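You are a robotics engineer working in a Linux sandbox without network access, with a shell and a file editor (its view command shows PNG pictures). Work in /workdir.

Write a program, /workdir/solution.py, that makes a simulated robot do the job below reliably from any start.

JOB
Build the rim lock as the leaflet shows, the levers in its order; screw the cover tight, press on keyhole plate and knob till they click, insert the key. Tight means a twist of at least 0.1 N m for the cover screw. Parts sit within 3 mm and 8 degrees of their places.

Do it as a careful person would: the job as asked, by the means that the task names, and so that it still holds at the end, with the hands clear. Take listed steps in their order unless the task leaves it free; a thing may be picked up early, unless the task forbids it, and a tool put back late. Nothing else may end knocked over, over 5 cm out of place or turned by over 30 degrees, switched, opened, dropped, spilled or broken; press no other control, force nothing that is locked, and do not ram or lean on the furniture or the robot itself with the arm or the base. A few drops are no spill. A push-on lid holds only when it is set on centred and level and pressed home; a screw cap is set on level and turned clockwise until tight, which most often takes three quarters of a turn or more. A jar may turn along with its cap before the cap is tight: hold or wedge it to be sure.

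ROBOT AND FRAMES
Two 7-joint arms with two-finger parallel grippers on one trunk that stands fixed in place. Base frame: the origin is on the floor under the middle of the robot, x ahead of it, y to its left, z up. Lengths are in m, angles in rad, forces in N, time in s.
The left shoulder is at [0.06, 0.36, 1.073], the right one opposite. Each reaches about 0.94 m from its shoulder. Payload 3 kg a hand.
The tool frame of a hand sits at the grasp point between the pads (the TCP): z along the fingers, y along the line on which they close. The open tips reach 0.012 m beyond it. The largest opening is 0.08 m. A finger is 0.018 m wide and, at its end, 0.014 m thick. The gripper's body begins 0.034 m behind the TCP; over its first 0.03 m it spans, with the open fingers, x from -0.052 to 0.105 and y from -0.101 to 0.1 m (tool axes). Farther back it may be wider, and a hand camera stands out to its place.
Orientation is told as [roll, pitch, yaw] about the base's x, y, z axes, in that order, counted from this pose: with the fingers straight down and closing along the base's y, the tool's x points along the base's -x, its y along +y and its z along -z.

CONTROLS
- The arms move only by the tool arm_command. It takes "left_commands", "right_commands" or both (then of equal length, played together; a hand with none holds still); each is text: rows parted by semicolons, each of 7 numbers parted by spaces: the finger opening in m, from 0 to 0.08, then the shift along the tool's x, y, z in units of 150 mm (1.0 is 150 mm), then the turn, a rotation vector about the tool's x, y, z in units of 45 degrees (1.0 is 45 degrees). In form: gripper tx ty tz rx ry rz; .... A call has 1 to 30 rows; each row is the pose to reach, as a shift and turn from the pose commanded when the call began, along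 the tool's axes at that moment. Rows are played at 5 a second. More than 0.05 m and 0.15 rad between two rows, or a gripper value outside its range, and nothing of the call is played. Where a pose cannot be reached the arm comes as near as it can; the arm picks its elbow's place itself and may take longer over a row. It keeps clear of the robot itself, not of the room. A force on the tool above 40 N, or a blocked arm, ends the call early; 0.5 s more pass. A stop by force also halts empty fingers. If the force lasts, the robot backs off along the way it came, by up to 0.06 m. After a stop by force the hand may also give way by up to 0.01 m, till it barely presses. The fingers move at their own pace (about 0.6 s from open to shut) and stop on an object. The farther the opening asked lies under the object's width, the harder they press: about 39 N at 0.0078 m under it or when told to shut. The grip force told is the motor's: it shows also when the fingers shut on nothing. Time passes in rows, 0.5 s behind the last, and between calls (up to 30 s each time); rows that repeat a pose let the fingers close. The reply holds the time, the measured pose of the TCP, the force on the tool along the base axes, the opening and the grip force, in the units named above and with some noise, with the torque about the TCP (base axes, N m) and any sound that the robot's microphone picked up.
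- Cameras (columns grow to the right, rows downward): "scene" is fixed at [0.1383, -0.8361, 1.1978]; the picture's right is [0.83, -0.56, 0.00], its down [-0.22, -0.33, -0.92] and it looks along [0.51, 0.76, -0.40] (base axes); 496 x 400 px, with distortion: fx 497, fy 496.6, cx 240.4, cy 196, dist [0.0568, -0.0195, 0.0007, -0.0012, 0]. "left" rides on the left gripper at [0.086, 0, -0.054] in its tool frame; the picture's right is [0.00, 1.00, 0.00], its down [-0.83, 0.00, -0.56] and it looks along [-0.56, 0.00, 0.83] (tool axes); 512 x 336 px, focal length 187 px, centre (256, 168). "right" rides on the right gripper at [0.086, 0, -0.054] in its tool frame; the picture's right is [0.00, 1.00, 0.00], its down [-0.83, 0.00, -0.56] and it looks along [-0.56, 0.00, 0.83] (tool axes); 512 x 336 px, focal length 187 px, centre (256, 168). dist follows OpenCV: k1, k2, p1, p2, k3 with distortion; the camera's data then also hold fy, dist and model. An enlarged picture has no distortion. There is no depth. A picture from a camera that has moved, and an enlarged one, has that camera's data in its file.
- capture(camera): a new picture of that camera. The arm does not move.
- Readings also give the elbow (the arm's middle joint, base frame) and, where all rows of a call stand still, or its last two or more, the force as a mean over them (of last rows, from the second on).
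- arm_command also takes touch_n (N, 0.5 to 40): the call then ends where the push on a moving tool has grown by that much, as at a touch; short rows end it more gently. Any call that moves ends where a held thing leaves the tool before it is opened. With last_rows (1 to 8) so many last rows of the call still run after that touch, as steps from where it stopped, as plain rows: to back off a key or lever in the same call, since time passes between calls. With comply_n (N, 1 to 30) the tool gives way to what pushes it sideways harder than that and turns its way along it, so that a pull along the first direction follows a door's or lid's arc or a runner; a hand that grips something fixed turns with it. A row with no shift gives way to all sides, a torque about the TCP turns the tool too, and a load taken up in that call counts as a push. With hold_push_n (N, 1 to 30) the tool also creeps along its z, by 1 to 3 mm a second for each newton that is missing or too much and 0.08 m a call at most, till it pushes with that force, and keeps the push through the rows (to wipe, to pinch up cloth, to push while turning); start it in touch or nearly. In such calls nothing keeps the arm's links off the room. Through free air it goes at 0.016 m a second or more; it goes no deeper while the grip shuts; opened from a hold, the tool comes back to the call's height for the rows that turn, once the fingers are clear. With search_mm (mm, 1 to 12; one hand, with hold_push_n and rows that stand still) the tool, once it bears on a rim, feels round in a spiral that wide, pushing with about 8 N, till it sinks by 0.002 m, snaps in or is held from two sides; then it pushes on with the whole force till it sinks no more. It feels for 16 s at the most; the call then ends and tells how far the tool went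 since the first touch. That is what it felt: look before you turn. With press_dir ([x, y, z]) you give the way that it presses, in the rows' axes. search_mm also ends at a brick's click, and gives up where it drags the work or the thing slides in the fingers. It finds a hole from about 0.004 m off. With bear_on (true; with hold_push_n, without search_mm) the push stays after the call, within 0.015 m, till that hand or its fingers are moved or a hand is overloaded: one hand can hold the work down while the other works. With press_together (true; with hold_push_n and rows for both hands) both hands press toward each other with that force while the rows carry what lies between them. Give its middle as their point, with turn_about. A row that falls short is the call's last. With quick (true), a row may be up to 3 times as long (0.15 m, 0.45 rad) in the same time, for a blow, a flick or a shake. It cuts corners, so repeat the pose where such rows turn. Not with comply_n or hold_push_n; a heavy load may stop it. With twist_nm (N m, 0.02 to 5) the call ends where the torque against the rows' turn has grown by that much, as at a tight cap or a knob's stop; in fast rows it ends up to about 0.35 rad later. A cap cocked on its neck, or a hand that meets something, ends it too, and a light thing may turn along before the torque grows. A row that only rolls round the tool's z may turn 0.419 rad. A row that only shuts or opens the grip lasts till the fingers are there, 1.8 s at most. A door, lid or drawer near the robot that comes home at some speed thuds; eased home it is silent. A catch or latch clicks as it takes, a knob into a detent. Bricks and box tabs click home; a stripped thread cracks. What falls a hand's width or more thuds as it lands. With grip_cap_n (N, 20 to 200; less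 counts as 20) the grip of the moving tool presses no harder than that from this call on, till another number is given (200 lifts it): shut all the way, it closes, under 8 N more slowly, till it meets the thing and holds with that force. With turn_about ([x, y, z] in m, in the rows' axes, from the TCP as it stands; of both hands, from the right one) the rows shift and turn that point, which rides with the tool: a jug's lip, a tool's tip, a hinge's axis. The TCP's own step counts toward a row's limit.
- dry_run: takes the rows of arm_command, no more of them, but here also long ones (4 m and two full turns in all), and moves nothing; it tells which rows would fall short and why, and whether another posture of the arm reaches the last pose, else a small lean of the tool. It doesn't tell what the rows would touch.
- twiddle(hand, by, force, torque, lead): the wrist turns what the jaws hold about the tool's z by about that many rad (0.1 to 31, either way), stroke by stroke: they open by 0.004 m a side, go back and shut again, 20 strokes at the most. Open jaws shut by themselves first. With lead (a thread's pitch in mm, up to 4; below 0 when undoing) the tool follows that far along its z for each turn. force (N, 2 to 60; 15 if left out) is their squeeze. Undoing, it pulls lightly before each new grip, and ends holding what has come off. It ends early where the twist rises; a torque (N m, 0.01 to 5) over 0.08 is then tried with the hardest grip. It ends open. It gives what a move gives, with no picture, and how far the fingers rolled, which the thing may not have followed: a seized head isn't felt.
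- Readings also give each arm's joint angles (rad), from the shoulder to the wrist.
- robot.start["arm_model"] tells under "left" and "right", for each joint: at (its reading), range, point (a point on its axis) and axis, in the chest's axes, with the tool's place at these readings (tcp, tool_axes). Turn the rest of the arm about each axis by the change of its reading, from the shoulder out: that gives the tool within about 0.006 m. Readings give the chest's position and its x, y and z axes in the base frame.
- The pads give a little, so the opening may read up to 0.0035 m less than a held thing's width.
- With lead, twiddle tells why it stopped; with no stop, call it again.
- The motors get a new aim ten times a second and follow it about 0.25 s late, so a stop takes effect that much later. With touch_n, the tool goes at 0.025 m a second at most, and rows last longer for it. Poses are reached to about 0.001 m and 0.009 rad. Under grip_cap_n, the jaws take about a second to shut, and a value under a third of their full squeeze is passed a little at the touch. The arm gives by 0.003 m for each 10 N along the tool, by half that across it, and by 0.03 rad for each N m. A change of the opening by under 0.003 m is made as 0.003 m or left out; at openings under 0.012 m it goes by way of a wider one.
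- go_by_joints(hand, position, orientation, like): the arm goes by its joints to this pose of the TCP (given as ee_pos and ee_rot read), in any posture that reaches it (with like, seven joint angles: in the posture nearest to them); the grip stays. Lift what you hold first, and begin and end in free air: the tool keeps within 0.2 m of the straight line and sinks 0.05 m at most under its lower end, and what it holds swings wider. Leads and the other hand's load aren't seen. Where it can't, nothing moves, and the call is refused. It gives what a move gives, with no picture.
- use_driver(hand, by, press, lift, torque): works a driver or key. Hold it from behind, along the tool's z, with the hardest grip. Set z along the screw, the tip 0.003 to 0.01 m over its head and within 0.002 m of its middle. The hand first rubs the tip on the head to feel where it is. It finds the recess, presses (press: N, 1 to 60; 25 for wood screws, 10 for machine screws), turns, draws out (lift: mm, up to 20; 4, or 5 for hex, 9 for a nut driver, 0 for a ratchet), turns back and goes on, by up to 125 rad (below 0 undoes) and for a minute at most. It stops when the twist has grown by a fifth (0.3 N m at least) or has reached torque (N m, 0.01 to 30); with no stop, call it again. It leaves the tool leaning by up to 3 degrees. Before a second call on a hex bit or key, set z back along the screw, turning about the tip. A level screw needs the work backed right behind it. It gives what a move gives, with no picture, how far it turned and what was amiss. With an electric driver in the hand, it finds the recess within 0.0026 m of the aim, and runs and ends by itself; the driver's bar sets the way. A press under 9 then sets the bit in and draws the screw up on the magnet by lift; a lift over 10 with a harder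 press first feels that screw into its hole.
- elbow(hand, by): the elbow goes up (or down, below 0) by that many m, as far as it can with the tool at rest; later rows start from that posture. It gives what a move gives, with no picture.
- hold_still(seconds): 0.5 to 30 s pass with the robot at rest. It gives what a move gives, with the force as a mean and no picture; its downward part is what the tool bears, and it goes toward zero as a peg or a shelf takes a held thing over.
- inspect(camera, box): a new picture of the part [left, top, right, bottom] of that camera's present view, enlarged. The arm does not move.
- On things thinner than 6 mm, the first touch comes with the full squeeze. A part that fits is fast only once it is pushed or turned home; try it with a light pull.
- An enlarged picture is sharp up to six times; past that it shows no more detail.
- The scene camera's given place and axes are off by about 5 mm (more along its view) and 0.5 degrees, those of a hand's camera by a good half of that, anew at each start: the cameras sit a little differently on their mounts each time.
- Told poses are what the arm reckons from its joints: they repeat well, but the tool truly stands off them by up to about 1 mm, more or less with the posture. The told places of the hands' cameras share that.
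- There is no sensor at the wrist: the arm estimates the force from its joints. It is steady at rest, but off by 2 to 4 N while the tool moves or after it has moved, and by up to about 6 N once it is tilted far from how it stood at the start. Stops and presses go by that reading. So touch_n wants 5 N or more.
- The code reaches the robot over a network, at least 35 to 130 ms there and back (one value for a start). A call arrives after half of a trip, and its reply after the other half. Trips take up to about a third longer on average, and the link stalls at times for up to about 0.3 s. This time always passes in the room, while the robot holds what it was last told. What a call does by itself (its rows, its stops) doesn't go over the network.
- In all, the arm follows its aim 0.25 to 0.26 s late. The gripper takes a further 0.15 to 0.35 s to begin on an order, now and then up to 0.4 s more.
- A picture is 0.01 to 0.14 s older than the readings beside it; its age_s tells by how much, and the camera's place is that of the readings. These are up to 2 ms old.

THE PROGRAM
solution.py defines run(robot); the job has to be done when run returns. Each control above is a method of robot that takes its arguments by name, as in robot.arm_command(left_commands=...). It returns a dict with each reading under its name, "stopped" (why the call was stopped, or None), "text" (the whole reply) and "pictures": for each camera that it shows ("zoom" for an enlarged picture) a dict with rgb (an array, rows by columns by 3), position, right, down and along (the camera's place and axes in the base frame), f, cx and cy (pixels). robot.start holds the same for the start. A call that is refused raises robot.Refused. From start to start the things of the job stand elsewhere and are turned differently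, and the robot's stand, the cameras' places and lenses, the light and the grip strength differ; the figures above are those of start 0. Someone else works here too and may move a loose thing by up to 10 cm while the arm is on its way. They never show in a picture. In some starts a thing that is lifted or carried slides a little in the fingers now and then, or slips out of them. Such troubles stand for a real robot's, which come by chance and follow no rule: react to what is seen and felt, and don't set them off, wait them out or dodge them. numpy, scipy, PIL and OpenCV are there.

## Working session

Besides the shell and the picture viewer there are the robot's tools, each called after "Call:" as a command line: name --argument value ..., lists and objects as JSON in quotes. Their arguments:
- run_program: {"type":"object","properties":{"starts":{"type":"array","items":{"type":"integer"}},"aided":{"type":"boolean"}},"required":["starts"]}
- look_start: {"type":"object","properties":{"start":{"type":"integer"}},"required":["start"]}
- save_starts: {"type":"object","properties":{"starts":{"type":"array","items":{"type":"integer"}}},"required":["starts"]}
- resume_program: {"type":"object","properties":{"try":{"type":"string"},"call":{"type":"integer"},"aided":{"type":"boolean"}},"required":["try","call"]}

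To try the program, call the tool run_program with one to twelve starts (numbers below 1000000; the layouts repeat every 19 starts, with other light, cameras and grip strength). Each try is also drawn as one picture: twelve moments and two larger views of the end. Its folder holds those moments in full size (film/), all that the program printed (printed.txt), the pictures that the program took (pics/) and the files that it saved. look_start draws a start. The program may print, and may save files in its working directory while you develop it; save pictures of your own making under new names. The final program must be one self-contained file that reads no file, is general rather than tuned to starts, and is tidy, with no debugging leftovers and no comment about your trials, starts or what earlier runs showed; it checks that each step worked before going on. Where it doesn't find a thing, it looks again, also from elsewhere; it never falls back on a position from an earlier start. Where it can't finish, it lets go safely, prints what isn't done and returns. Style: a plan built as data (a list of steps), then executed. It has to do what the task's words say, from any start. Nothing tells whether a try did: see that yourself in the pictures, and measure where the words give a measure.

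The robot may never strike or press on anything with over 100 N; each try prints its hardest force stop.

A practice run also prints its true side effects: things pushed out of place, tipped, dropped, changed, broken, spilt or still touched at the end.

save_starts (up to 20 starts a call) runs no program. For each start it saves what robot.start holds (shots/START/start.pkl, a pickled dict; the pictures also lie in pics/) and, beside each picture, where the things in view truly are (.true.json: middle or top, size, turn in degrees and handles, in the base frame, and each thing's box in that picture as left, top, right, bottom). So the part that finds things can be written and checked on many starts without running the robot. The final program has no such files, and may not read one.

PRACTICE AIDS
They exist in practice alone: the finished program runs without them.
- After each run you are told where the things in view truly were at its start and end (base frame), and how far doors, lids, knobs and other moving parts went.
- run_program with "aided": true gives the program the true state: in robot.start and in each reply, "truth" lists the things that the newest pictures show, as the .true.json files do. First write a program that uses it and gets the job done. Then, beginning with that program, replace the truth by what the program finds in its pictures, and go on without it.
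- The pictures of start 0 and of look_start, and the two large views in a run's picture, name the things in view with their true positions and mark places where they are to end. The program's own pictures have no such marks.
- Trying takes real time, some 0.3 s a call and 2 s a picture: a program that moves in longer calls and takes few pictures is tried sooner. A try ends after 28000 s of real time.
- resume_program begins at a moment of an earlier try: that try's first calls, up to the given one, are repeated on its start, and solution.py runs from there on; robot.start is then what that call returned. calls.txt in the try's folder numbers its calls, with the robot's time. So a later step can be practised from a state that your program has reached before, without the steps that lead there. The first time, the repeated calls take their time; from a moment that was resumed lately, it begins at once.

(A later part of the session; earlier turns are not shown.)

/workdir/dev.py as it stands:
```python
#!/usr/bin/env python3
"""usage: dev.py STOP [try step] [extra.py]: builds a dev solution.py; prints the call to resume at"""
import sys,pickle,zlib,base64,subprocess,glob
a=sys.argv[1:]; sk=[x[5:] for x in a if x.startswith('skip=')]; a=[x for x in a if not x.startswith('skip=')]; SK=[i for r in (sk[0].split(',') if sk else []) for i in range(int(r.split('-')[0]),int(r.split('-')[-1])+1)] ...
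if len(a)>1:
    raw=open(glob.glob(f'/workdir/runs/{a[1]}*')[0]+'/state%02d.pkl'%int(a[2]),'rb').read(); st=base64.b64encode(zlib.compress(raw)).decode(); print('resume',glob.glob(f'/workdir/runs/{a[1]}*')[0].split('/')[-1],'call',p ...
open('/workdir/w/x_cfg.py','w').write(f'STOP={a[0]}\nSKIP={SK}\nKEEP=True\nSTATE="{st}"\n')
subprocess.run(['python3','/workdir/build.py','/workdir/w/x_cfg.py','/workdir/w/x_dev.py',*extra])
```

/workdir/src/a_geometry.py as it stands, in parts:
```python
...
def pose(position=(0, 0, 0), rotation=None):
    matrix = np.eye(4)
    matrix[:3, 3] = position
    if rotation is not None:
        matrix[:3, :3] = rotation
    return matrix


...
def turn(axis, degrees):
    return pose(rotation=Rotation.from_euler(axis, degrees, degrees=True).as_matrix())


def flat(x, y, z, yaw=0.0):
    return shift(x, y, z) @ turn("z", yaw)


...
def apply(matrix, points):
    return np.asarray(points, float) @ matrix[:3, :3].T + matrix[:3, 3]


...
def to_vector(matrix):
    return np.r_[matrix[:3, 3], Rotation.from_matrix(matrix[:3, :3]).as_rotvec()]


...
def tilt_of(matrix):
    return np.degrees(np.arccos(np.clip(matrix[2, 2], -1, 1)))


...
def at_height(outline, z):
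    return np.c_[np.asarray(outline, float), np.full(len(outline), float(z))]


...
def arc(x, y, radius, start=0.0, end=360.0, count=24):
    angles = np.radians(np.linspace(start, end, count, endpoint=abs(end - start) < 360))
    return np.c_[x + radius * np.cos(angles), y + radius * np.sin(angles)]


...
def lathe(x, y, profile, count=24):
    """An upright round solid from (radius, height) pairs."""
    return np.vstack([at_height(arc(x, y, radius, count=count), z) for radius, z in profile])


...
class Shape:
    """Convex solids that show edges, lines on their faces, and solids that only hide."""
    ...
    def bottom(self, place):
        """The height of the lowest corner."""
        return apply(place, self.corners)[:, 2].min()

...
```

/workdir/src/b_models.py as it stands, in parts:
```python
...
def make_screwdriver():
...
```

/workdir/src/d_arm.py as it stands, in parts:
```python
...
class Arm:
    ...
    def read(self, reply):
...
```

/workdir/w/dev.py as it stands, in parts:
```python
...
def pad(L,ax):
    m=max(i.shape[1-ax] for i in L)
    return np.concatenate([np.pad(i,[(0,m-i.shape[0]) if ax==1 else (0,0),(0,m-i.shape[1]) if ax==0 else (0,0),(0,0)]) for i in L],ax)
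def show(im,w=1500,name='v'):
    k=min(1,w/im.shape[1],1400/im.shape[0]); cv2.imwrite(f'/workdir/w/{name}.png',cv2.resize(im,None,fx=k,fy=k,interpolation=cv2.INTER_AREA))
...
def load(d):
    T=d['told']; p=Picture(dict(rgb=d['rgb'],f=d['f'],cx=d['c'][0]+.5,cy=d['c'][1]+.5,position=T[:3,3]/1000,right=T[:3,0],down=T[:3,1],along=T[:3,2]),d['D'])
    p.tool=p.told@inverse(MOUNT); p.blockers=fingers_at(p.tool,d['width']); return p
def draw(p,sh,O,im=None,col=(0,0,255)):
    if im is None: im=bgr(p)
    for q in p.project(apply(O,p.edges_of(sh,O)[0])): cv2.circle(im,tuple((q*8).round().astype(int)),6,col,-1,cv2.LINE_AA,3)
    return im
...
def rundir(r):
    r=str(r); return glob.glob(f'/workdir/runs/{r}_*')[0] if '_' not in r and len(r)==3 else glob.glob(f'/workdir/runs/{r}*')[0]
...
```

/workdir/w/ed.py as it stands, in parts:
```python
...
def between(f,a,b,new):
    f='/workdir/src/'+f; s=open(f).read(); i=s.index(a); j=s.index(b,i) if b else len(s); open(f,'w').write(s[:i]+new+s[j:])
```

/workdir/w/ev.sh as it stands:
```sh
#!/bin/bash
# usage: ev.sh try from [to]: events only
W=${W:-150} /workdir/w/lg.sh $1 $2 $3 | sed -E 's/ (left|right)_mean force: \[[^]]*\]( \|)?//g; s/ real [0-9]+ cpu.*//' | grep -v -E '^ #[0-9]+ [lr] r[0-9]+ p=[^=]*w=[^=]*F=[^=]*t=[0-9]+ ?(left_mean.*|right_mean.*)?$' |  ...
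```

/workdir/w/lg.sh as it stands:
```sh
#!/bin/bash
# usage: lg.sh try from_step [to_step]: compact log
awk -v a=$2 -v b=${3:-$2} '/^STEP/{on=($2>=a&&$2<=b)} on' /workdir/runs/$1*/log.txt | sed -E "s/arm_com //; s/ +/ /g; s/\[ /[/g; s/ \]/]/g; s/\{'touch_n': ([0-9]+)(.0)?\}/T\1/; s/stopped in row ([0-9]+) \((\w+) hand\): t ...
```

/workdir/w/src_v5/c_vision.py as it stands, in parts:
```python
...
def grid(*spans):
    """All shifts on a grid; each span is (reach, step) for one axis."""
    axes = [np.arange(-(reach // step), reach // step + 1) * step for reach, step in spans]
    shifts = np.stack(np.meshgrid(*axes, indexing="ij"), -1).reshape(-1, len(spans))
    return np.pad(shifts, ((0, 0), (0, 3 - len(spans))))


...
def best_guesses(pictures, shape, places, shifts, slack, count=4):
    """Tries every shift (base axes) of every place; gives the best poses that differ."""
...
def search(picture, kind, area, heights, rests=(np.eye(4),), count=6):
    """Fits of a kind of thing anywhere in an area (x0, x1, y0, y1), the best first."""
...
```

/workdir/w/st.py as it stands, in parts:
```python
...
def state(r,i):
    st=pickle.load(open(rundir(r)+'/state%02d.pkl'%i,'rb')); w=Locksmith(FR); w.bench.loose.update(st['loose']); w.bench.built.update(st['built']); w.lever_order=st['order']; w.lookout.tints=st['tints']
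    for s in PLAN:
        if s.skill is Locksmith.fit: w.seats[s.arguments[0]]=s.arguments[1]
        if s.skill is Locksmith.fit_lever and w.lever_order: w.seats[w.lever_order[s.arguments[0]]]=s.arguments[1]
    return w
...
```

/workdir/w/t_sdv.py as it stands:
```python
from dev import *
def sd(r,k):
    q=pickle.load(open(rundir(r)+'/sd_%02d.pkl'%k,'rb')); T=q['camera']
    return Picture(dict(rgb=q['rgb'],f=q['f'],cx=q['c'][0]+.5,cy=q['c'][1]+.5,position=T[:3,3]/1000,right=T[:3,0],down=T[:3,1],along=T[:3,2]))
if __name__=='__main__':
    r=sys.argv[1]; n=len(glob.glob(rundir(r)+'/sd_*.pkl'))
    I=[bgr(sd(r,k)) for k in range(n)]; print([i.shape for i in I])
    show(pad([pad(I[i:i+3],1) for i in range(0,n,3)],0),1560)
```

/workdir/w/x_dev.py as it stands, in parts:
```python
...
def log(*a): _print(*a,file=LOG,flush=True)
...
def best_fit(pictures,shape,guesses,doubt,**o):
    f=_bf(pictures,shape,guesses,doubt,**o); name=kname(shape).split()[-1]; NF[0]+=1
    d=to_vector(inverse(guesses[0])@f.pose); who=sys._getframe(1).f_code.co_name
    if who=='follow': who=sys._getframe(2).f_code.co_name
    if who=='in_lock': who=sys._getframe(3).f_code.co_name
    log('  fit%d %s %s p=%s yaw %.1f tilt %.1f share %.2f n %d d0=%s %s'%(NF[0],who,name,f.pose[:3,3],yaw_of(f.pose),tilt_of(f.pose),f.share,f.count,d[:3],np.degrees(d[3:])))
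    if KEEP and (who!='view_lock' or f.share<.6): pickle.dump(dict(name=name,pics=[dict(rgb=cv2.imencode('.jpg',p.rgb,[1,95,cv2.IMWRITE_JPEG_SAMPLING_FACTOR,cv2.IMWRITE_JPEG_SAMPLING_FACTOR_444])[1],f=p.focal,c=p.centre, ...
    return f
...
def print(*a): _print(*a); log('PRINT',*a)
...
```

View /workdir/w/v.png

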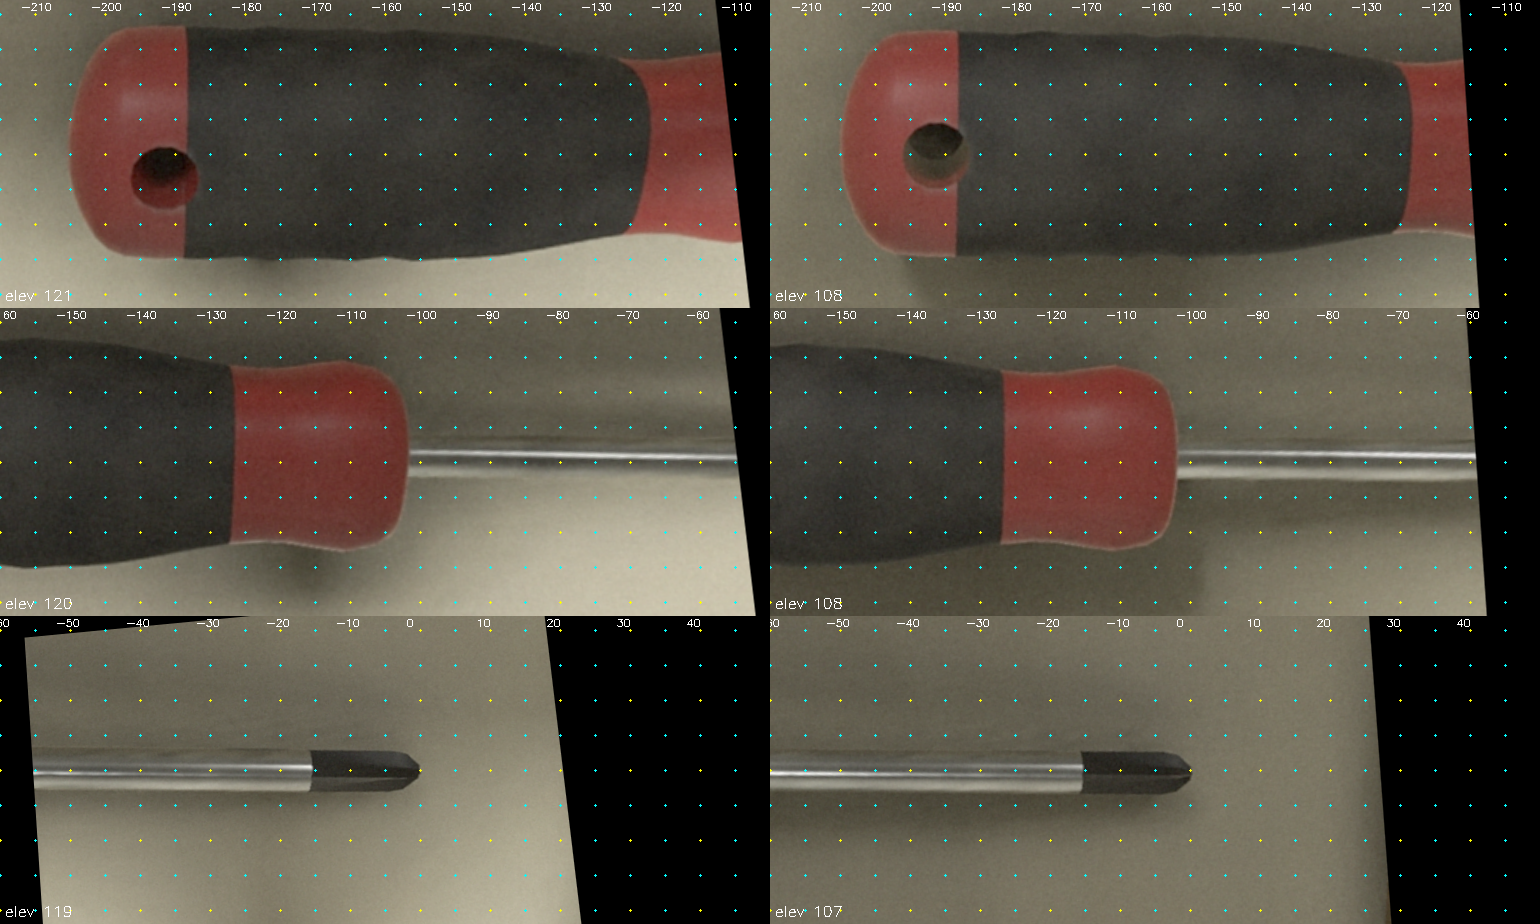

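```bash
cd /workdir; W=190 w/ev.sh 034_start25 24 24 | head -24; echo; W=260 w/ev.sh 034_start23 24 24 | head -12; echo; W=190 w/ev.sh 034_start28 23 23 | head -50; grep -h "passed its limit" runs/034_start2[49]/log.txt | cut -c1-250
```

```text
STEP 24 fit the key
 #511 r r3 T12 p=[671.8 -324.7 843.1] w=29.5 F=[2.2 -1.2 0.3] t=802 
 fit77 check key p=[676.72 -326.21 747.68] yaw -90.8 tilt 3.0 share 0.74 n 65 d0=[2.2 0.27 -0.07] [0. 0.09 -0.11]
 fit78 check key p=[699.78 -328.75 747.89] yaw -92.1 tilt 21.2 share 0.77 n 105 d0=[4.45 23.34 -1.06] [18.16 -1.36 -1.13]
 #514 r r9 T7 p=[672.5 -326.6 813.3] w=16.6 F=[0. -0.4 0.] t=807 
 #517 r r2 T12 p=[708.8 -80.4 844.9] w=3.8 F=[0.3 -0.4 0.] t=812 
 fit81 in_hand key p=[707.91 -80.18 779.41] yaw -106.7 tilt 0.2 share 0.77 n 287 d0=[0.21 -1.63 0.52] [-0. 0.07 0.04]
 fit82 line_up plate p=[710.41 -81.76 768.23] yaw -106.4 tilt 0.2 share 0.90 n 220 d0=[-0.15 0.17 -0.01] [0.09 -0.14 0.02]
 #525 r r20 T7 p=[711.3 -82.1 808.4] w=3.8 F=[0.3 0.3 2.2] t=823 
 #526 r r2 T7 p=[711.4 -82. 808.4] w=3.8 F=[-1.2 0. 6.] t=824 
 fit84 view_lock closed p=[750.16 -83.86 740.55] yaw -106.3 tilt 0.3 share 0.48 n 216 d0=[0.57 0.32 -0.59] [-0.19 -0.05 0.43]
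 fit85 sits key p=[710.52 -81.25 744.18] yaw -106.8 tilt 3.0 share 0.78 n 208 d0=[-0.53 -0.4 1.96] [3.15 0.34 -0.12]
PRINT fit the key: the key does not sit right
 fit88 sits key p=[709.07 -81.19 742.93] yaw -106.6 tilt 3.8 share 0.78 n 209 d0=[-0.15 -1.77 0.83] [3.88 0.03 0.15]
 #541 r r2 T12 p=[704.2 -80.3 839.1] w=29.8 F=[1.4 0.3 0.] t=839 
 fit89 check key p=[706.58 -80.44 742.94] yaw -107.1 tilt 3.8 share 0.78 n 62 d0=[-0.01 -2.6 0.19] [0. -0.04 -0.48]
 #544 r r9 T7 p=[701.4 -79.6 808.7] w=16.8 F=[1.2 0.2 1.5] t=843 
 #547 r r2 T12 p=[709.6 -81.7 844.8] w=3.8 F=[0.4 -1.1 -0.7] t=847 
 fit92 in_hand key p=[715.53 -83.09 780.07] yaw -106.7 tilt 0.5 share 0.72 n 207 d0=[0.18 5.19 1.44] [0.19 0.02 0.1]
 fit93 line_up plate p=[710.42 -81.81 768.17] yaw -106.2 tilt 0.2 share 0.57 n 119 d0=[0.09 0.06 0.08] [0.02 0.05 0.07]
 fit96 in_hand key p=[710.43 -81.51 778.4] yaw -106.7 tilt 0.2 share 0.69 n 197 d0=[0.05 -0.02 -0.04] [0.19 0.03 -0.]
 fit97 line_up plate p=[710.66 -81.92 768.] yaw -106.2 tilt 0.2 share 0.55 n 109 d0=[-0.03 0.31 0.07] [0.02 0.04 0.03]
 #559 r r20 T7 p=[705.2 -80.3 809.1] w=3.8 F=[1.9 -0.5 -0.1] t=862 TOUCH@20
 fit100 sits key p=[709.57 -80.92 743.07] yaw -106.3 tilt 3.5 share 0.78 n 209 d0=[-0.67 -1.65 0.99] [3.42 0.45 0.29]

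STEP 24 fit the key
 #519 r r3 T12 p=[662.6 -313.7 845.4] w=29.6 F=[-0.8 1.6 1.2] t=831 
 fit69 check key p=[668.39 -313.03 747.86] yaw -93.1 tilt 3.3 share 0.82 n 77 d0=[-0.38 -1. 0.14] [0. 0.1 0.14]
 #522 r r9 T7 p=[664.1 -312.5 815.4] w=16.6 F=[-0.4 1.7 2.3] t=835 
 #525 r r2 T12 p=[730.7 -99.8 850.4] w=3.4 F=[-1.6 -1. 4.6] t=841 
 fit72 in_hand key p=[729.37 -100.27 782.4] yaw -89.6 tilt 0.5 share 0.26 n 89 d0=[-0.08 -0.12 -0.23] [-0.07 0.11 0.07]
 fit73 in_hand key p=[716.37 -100.24 783.84] yaw -89.7 tilt 14.8 share 0.35 n 110 d0=[-0.18 -13.12 1.1] [-14.39 0.16 0.]
 fit74 in_hand key p=[727.32 -115.27 782.71] yaw -89.6 tilt 16.1 share 0.32 n 112 d0=[14.91 -2.25 -0.03] [-4.72 -14.86 -0.68]
 #533 r r7 T12 p=[664.9 -313. 848.8] w=3.2 F=[0.7 1. 1.7] t=854 TOUCH@3
PRINT fit the key: the right arm was stopped on its way
 #535 r r2 T12 p=[731.1 -97.4 853.] w=3.2 F=[-0.1 0.9 9.9] t=858 
 fit77 in_hand key p=[729.79 -98.2 784.48] yaw -89.7 tilt 0.4 share 0.36 n 130 d0=[-0.03 -1.93 -0.58] [-0.89 0.16 0.08]

STEP 23 fit the rose
 #481 l r13 T12 p=[653.9 232.7 793.2] w=45.9 F=[-1.2 0.9 1.] t=728 
 fit61 check rose p=[656.57 235.95 748.01] yaw -0.6 tilt 0.1 share 0.99 n 154 d0=[-1.27 1.33 0.05] [-0.06 -0.05 -0.]
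 #484 l r9 T7 p=[652.5 234.4 763.3] w=45.9 F=[-1.4 1.6 -0.6] t=732 
 #487 l r6 T12 p=[635. 28.6 765.5] w=32.6 F=[-0.5 0. 0.5] t=739 
 #488 l r6 T7 p=[635. 28.5 757.3] w=32.6 F=[-0.9 0. 0.6] t=740 
 #495 r r15 T12 p=[640.4 31.4 782.5] w=45.5 F=[0.4 -0.9 -0.9] t=758 
 fit62 check rose p=[633.81 31.04 740.08] yaw 30.0 tilt 0.0 share 0.43 n 85 d0=[-4.84 4. 0.08] [0. -0.02 0.]
 fit63 check rose p=[631.24 27.2 740.32] yaw 30.0 tilt 0.7 share 0.96 n 186 d0=[-8.98 1.95 0.32] [0.33 -0.61 -0.]
 #498 r r9 T7 p=[631.8 28.1 752.6] w=45.5 F=[2.3 -0.3 -0.1] t=762 
 #501 r r2 T12 p=[779.8 -15.6 812.9] w=32.6 F=[1.6 -2. -2.] t=768 
 fit66 in_hand rose p=[778.53 -16.42 799.72] yaw 146.6 tilt 0.0 share 0.77 n 175 d0=[0.24 0.4 -0.17] [0.18 0.01 0.]
 fit67 line_up spindle p=[781.62 -17.93 745.76] yaw 176.1 tilt 0.2 share 0.87 n 26 d0=[-2.63 2.47 0.] [-0.06 0.03 -0.]
 #514 r r18 T7 p=[783.3 -17.1 808.8] w=32.6 F=[2.1 -1.4 0.9] t=783 TOUCH@4
 #518 r r13 T12 p=[640.7 30.8 760.8] w=32.6 F=[1.6 1. -0.3] t=795 
 #519 r r6 T7 p=[640.8 30.9 752.9] w=32.6 F=[2.1 -0.8 0.7] t=796 
PRINT fit the rose: the rose did not go into its place
 fit68 check rose p=[640.11 29.91 740.35] yaw 150.0 tilt 0.1 share 0.96 n 190 d0=[-0.14 0.02 0.35] [-0.13 -0.01 0.]
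 #526 r r9 T7 p=[640.8 31.1 753.] w=44.4 F=[0.9 0.1 0.4] t=806 
 #529 r r2 T12 p=[781. -16.9 812.2] w=32.6 F=[1.3 0.7 -1.4] t=813 
 fit71 in_hand rose p=[781.33 -18.17 799.54] yaw -138.3 tilt 0.4 share 0.80 n 263 d0=[0.21 0.11 0.18] [-0.24 0.03 0.]
 fit72 line_up spindle p=[779.24 -16.06 745.57] yaw 176.2 tilt 0.2 share 0.79 n 34 d0=[1.77 -1.8 -0.17] [-0.02 0.1 0.]
 #537 r r18 T7 p=[779. -15.3 782.2] w=32.6 F=[1.6 -0.8 0.2] t=825 TOUCH@18
 fit75 sits rose p=[779.03 -16.54 769.3] yaw -138.7 tilt 0.6 share 0.91 n 213 d0=[0.37 0.86 0.2] [-0.39 0.04 -0.]
  #352 arm_com r rows=1  p=[ 608.8 -242.5  772.4] w=15.2 F=[-3.  -2.2  1.9] t=566 left_mean force: [0.44, -0.3, 2.31] | right_mean force: [-2.42, -2.37, 6.63] | stops so far: 1, the hardest at 40 N | stopped in row 1 (right hand): the force on the to
  #128 arm_com r rows=1  p=[ 610.9 -315.7  772.7] w=14.9 F=[ 0.  -0.4 -0.7] t=197 left_mean force: [3.02, 0.8, 0.76] | right_mean force: [-1.63, 0.03, 5.73] | stops so far: 1, the hardest at 40 N | stopped in row 1 (right hand): the force on the tool
```

```bash
cd /workdir/w; cat fits.py; grep -E "view_lock|check closed|check case" ../runs/034_start25/log.txt | cut -c1-150 | head -40 | awk '{print $1,$2,$4,$5,$6,$7,$9,$11,$13,$15}' ; python3 fits.py 034_start25 84 85 ; cp v.png v1.png; python3 fits.py 034_start23 72; cp v.png v2.png; python3 fits.py 034_start28 67; python3 -c "
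from dev import *
show(pad([cv2.imread(f) for f in ('v1.png','v2.png','v.png')],0),1100)"
```

```text
from dev import *
rows=[[]]
for n in sys.argv[2:]:
    P,d=loadfit(sys.argv[1],int(n))
    for p in P:
        im=draw(p,shape_of(d['name']),d['pose']); im=cv2.resize(im,(int(336*im.shape[1]/im.shape[0]),336),interpolation=cv2.INTER_AREA)
        cv2.putText(im,n,(4,16),0,.55,(0,255,255),1)
        if sum(i.shape[1] for i in rows[-1])+im.shape[1]>1560: rows.append([])
        rows[-1].append(im)
show(pad([pad(x,1) for x in rows if x],0),1560)
fit4 check p=[798.69 -64.96 742.81] yaw tilt share n d0=[-0.03
fit5 check p=[798.74 -64.75 742.33] yaw tilt share n d0=[-0.26
fit8 view_lock p=[757.82 -79.79 742.18] yaw tilt share n d0=[-1.09
fit9 view_lock p=[758.63 -83.18 742.95] yaw tilt share n d0=[3.16
fit11 view_lock p=[757.95 -78.61 742.16] yaw tilt share n d0=[-1.18
fit12 view_lock p=[759.01 -81.96 743.06] yaw tilt share n d0=[3.07
fit16 view_lock p=[758.25 -79.79 741.57] yaw tilt share n d0=[
fit17 view_lock p=[763.3 -86.81 741.49] yaw tilt share n d0=[
fit21 view_lock p=[758.7 -79.98 741.54] yaw tilt share n d0=[
fit22 view_lock p=[761.73 -86.51 741.75] yaw tilt share n d0=[5.8
fit26 view_lock p=[758.82 -79.91 740.93] yaw tilt share n d0=[-0.1
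fit27 view_lock p=[760.5 -82.75 741.69] yaw tilt share n d0=[2.43
fit30 view_lock p=[758.29 -79.96 741.29] yaw tilt share n d0=[
fit31 view_lock p=[760.27 -81.92 741.86] yaw tilt share n d0=[1.51
fit33 view_lock p=[758.07 -79.73 741.51] yaw tilt share n d0=[-0.18
fit34 view_lock p=[758.76 -80.2 742.35] yaw tilt share n d0=[0.31
fit36 view_lock p=[757.79 -80.34 741.38] yaw tilt share n d0=[
fit37 view_lock p=[759.21 -81.57 742.14] yaw tilt share n d0=[0.93
fit39 view_lock p=[756.28 -81.39 741.17] yaw tilt share n d0=[
fit40 view_lock p=[757.55 -83.12 742.1 ] -101.6 0.3 0.55 355
fit43 view_lock p=[755.82 -81.19 740.85] yaw tilt share n d0=[-0.1
fit44 view_lock p=[758.84 -84.93 741.82] yaw tilt share n d0=[3.05
fit46 view_lock p=[755.68 -81.02 740.89] yaw tilt share n d0=[-0.14
fit47 view_lock p=[758.23 -85.77 741.64] yaw tilt share n d0=[4.12
fit49 view_lock p=[749.88 -83.03 740.79] yaw tilt share n d0=[
fit50 view_lock p=[753.89 -89.12 741.48] yaw tilt share n d0=[4.68
fit53 view_lock p=[750.04 -81.8 741.19] yaw tilt share n d0=[-1.23
fit54 view_lock p=[751.48 -85.59 742.05] yaw tilt share n d0=[3.21
fit57 view_lock p=[750. -81.86 741.3 ] -106.7 0.3 0.69 297
fit58 view_lock p=[750.39 -84.51 742.49] yaw tilt share n d0=[2.43
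fit61 view_lock p=[750.56 -82.13 741.15] yaw tilt share n d0=[
fit62 view_lock p=[752.94 -86.45 741.92] yaw tilt share n d0=[3.45
fit65 view_lock p=[750.33 -81.91 741.1 ] -106.7 0.3 0.71 179
fit66 view_lock p=[756.93 -90.7 741.2 ] -107.3 0.3 0.45 251
fit70 view_lock p=[749.93 -81.88 741.2 ] -106.7 0.3 0.65 169
fit71 view_lock p=[751.58 -85.68 742.07] yaw tilt share n d0=[3.17
fit74 view_lock p=[749.77 -81.76 741.46] yaw tilt share n d0=[-0.06
fit75 view_lock p=[751.42 -85.52 742.11] yaw tilt share n d0=[3.13
fit79 view_lock p=[750.15 -83.32 741.1 ] -106.6 0.2 0.64 292
fit80 view_lock p=[752.85 -86.16 742.06] yaw tilt share n d0=[1.95
```

View /workdir/w/v.png

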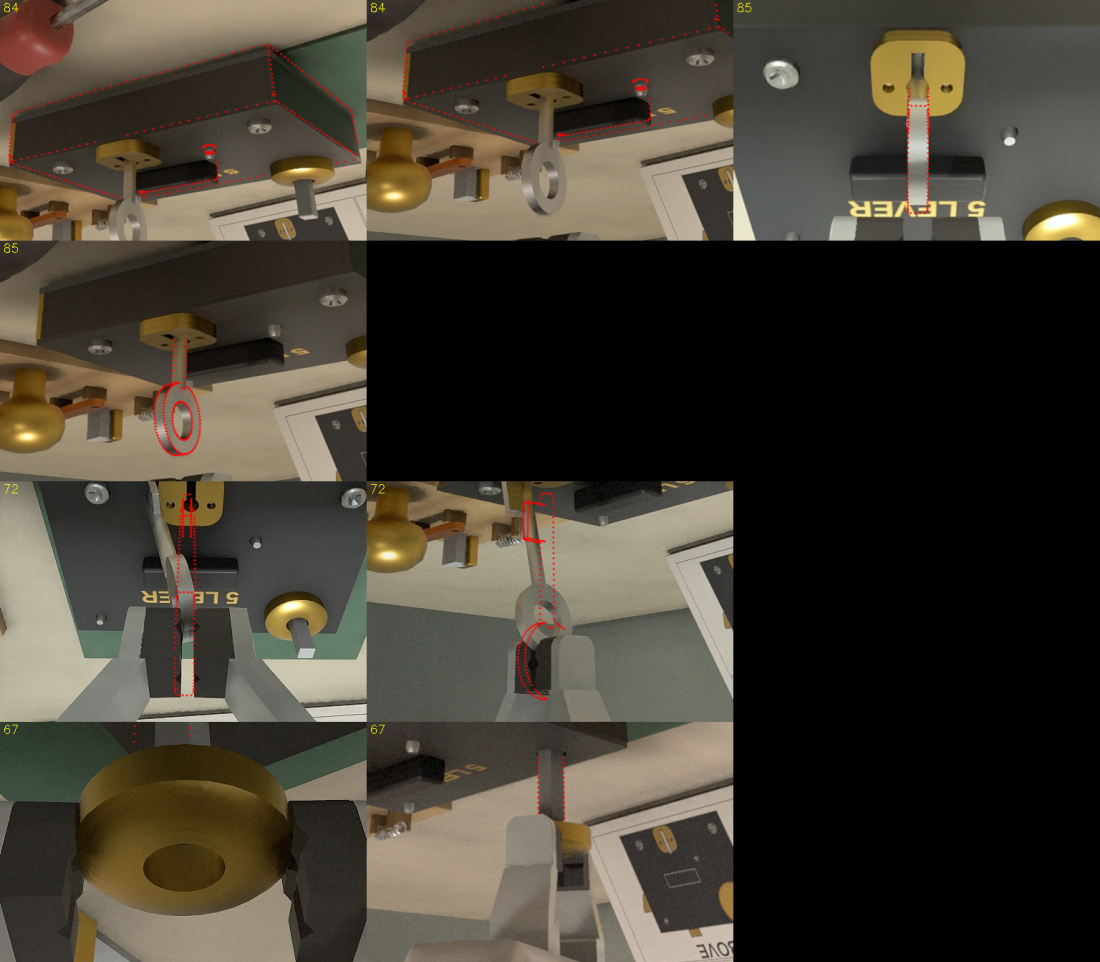

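```bash
cd /workdir/w; cat > t_cz.py <<'E'
from st import *
import re
for s in range(20,32):
    r='034_start%d'%s; t=open(rundir(r)+'/log.txt').read()
    zs=[round(float(state(r,i).bench.pose('case')[2,3]),1) for i in (1,4,5,16,17,18)]
    m=re.search(r'p=\[([^\]]*)\][^\n]*\nCOVER (\S+)',t)
    st=pickle.load(open(rundir(r)+'/state17.pkl','rb'))
    print(s,zs,'cover',round(float(m.group(2)),2),'sum',round(zs[4]+float(m.group(2)),1),'raw z',m.group(1).split()[2],'offset',st['arms'][1]['offset'].round(1),st['arms'][0]['offset'].round(1),to_vector(st['arms'][1]['correction'])[:3].round(1))
E
python3 t_cz.py
```

```text
20 [743.0, 743.4, 743.5, 742.8, 742.5, 742.9] cover 0.63 sum 743.1 raw z 782.1 offset [0.3 0.2 0.3] [-0.7 -0.3 -0.2] [ 0.7 -0.   0.4]
21 [742.9, 743.1, 743.2, 742.2, 742.1, 741.9] cover 0.1 sum 742.2 raw z 781.4 offset [-0.7 -0.3  0.1] [ 0.8  0.1 -0.4] [ 2.1  0.  -5.5]
22 [743.0, 743.3, 743.1, 742.1, 741.8, 742.0] cover 0.13 sum 741.9 raw z 781.4 offset [-0.6  0.  -0. ] [ 0.6 -0.1 -0.6] [-0.1  1.7  1.3]
23 [743.1, 742.7, 743.3, 741.8, 741.9, 742.0] cover -0.03 sum 741.9 raw z 781.4 offset [ 0.1 -1.9 -0.7] [-2.2  1.2 -0.9] [0.8 4.5 1.8]
24 [742.9, 743.2, 742.6, 742.2, 742.1, 742.1] cover -0.23 sum 741.9 raw z 781.2 offset [-0.7 -0.3  0.1] [ 0.5  0.9 -0.3] [-1.8  1.4 -3.1]
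25 [743.0, 742.8, 742.2, 740.9, 741.5, 741.2] cover -0.3 sum 741.2 raw z 780.7 offset [ 0.6  0.2 -0.2] [-1.4 -0.4 -0.6] [-0.6 -3.  -0.3]
26 [742.9, 743.2, 742.8, 742.1, 742.0, 742.1] cover 0.55 sum 742.6 raw z 781.3 offset [-0.1 -0.4  0.2] [-0.3  1.3 -0.1] [ 1.1 -3.5 -0.8]
27 [743.0, 742.9, 743.1, 741.8, 742.1, 742.2] cover 0.43 sum 742.5 raw z 781.5 offset [0.2 0.5 0.2] [-0.  -0.5 -0.1] [ 2.7  1.4 -1.1]
28 [743.0, 743.2, 742.9, 742.2, 742.3, 742.7] cover 0.38 sum 742.7 raw z 781.6 offset [-0.5 -0.6  0.1] [-0.3  1.6 -0.2] [-1.7 -0.1  3.5]
29 [743.0, 743.0, 742.8, 742.1, 741.7, 741.9] cover 0.55 sum 742.3 raw z 781.5 offset [-1.1 -0.   0.3] [ 0.8  0.4 -0.5] [-0.3  2.3  0.1]
30 [742.8, 742.8, 742.5, 741.5, 741.4, 741.5] cover 0.01 sum 741.4 raw z 781.1 offset [-0.4  0.6 -0.3] [ 0.7 -0.3 -0.6] [-0.5  2.4  3.4]
31 [742.9, 743.0, 742.9, 741.9, 741.5, 742.0] cover 0.83 sum 742.3 raw z 781.6 offset [-0.7 -0.2  0.1] [ 0.8  0.9 -0.5] [-3.   0.6  3.7]
```

```bash
cd /workdir; cp -r src w/src_v6; cd w; cat ed.py; cat > e1.py <<'E'
from ed import *
between('b_models.py','def make_screwdriver():','LEANING = turn','''def make_screwdriver():
    """It stands on its tip."""
    profiles = ([(0.6, 0), (3, 3.2), (3, 102)],
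                [(4, 102), (9.5, 103.3), (12.3, 106.3), (13.2, 111), (12.1, 121)], [(12.1, 121), (12.4, 126.5)],
                [(12.4, 126.5), (15, 143), (15.9, 156), (16.2, 195), (14.7, 199.5), (10.5, 202.8), (3, 204.5)])
    bands = []
    for radius, z in ((3.02, 15.5), (12.45, 126.5), (16.2, 188.3)):
        ring = np.vstack([arc(0, 0, 1), (1, 0)])
        bands.append((at_height(radius * ring, z), at_height(ring, 0)))
    return Shape([lathe(0, 0, profile) for profile in profiles], bands)


''')
E
python3 e1.py; grep -n -A16 "def make_screwdriver" ../src/b_models.py | tail -8; cat > t_sdf.py <<'E'
from t_sdv import *
sh=make_screwdriver()
for r,tip,yaw in (('035_start22',(632.3,62.1,745.5),81.8),('035_start20',(614.2,21,745.5),89.9)):
    P=[sd(r,k) for k in range(len(glob.glob(rundir(r)+'/sd_*.pkl'))-2)]
    g=flat(*tip,yaw-90)@turn('x',86)
    gs=best_guesses(P,sh,[g],grid((8,1),(8,1),(2,1)),1.0)
    f=best_fit(P,sh,gs,[5,5,5,3,3,.01],frame=pose(sh.middle))
    print(r,f.pose[:3,3],tilt_of(f.pose),f.share,f.count,'bottom',sh.bottom(f.pose),[round(apply(f.pose,(0,0,z))[2]-740,1) for z in (0,111,121,156,195)])
    I=[draw(p,sh,f.pose) for p in P]
    if r.endswith('22'): show(pad([pad(I[i:i+3],1) for i in range(0,len(I),3)],0),1560)
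E
python3 t_sdf.py
```

```text
def sub(f,*pairs):
    f='/workdir/src/'+f; s=open(f).read()
    for a,b in pairs:
        assert s.count(a)==1,(f,s.count(a),a)
        s=s.replace(a,b)
    open(f,'w').write(s)
def between(f,a,b,new):
    f='/workdir/src/'+f; s=open(f).read(); i=s.index(a); j=s.index(b,i) if b else len(s); open(f,'w').write(s[:i]+new+s[j:])
196-    return Shape([lathe(0, 0, profile) for profile in profiles], bands)
197-
198-
199-LEANING = turn("y", 30) @ turn("z", -90) @ turn("x", 90)
200-LEVER_ICONS = ((120, 257, 0), (187, 257, 0), (-147.7, 169.3, 0), (-80.7, 169.3, 0), (-13.7, 169.3, 0))
201-
202-
203-def make_leaflet():
035_start22 [632.01  61.5  746.13] 86.52945368043383 0.515766582094962 1423 bottom 739.6740615335846 [np.float64(6.1), np.float64(12.8), np.float64(13.5), np.float64(15.6), np.float64(17.9)]
035_start20 [614.37  22.58 745.43] 86.2620515482284 0.4463886820551005 1199 bottom 739.4896276809712 [np.float64(5.4), np.float64(12.7), np.float64(13.3), np.float64(15.6), np.float64(18.1)]
```

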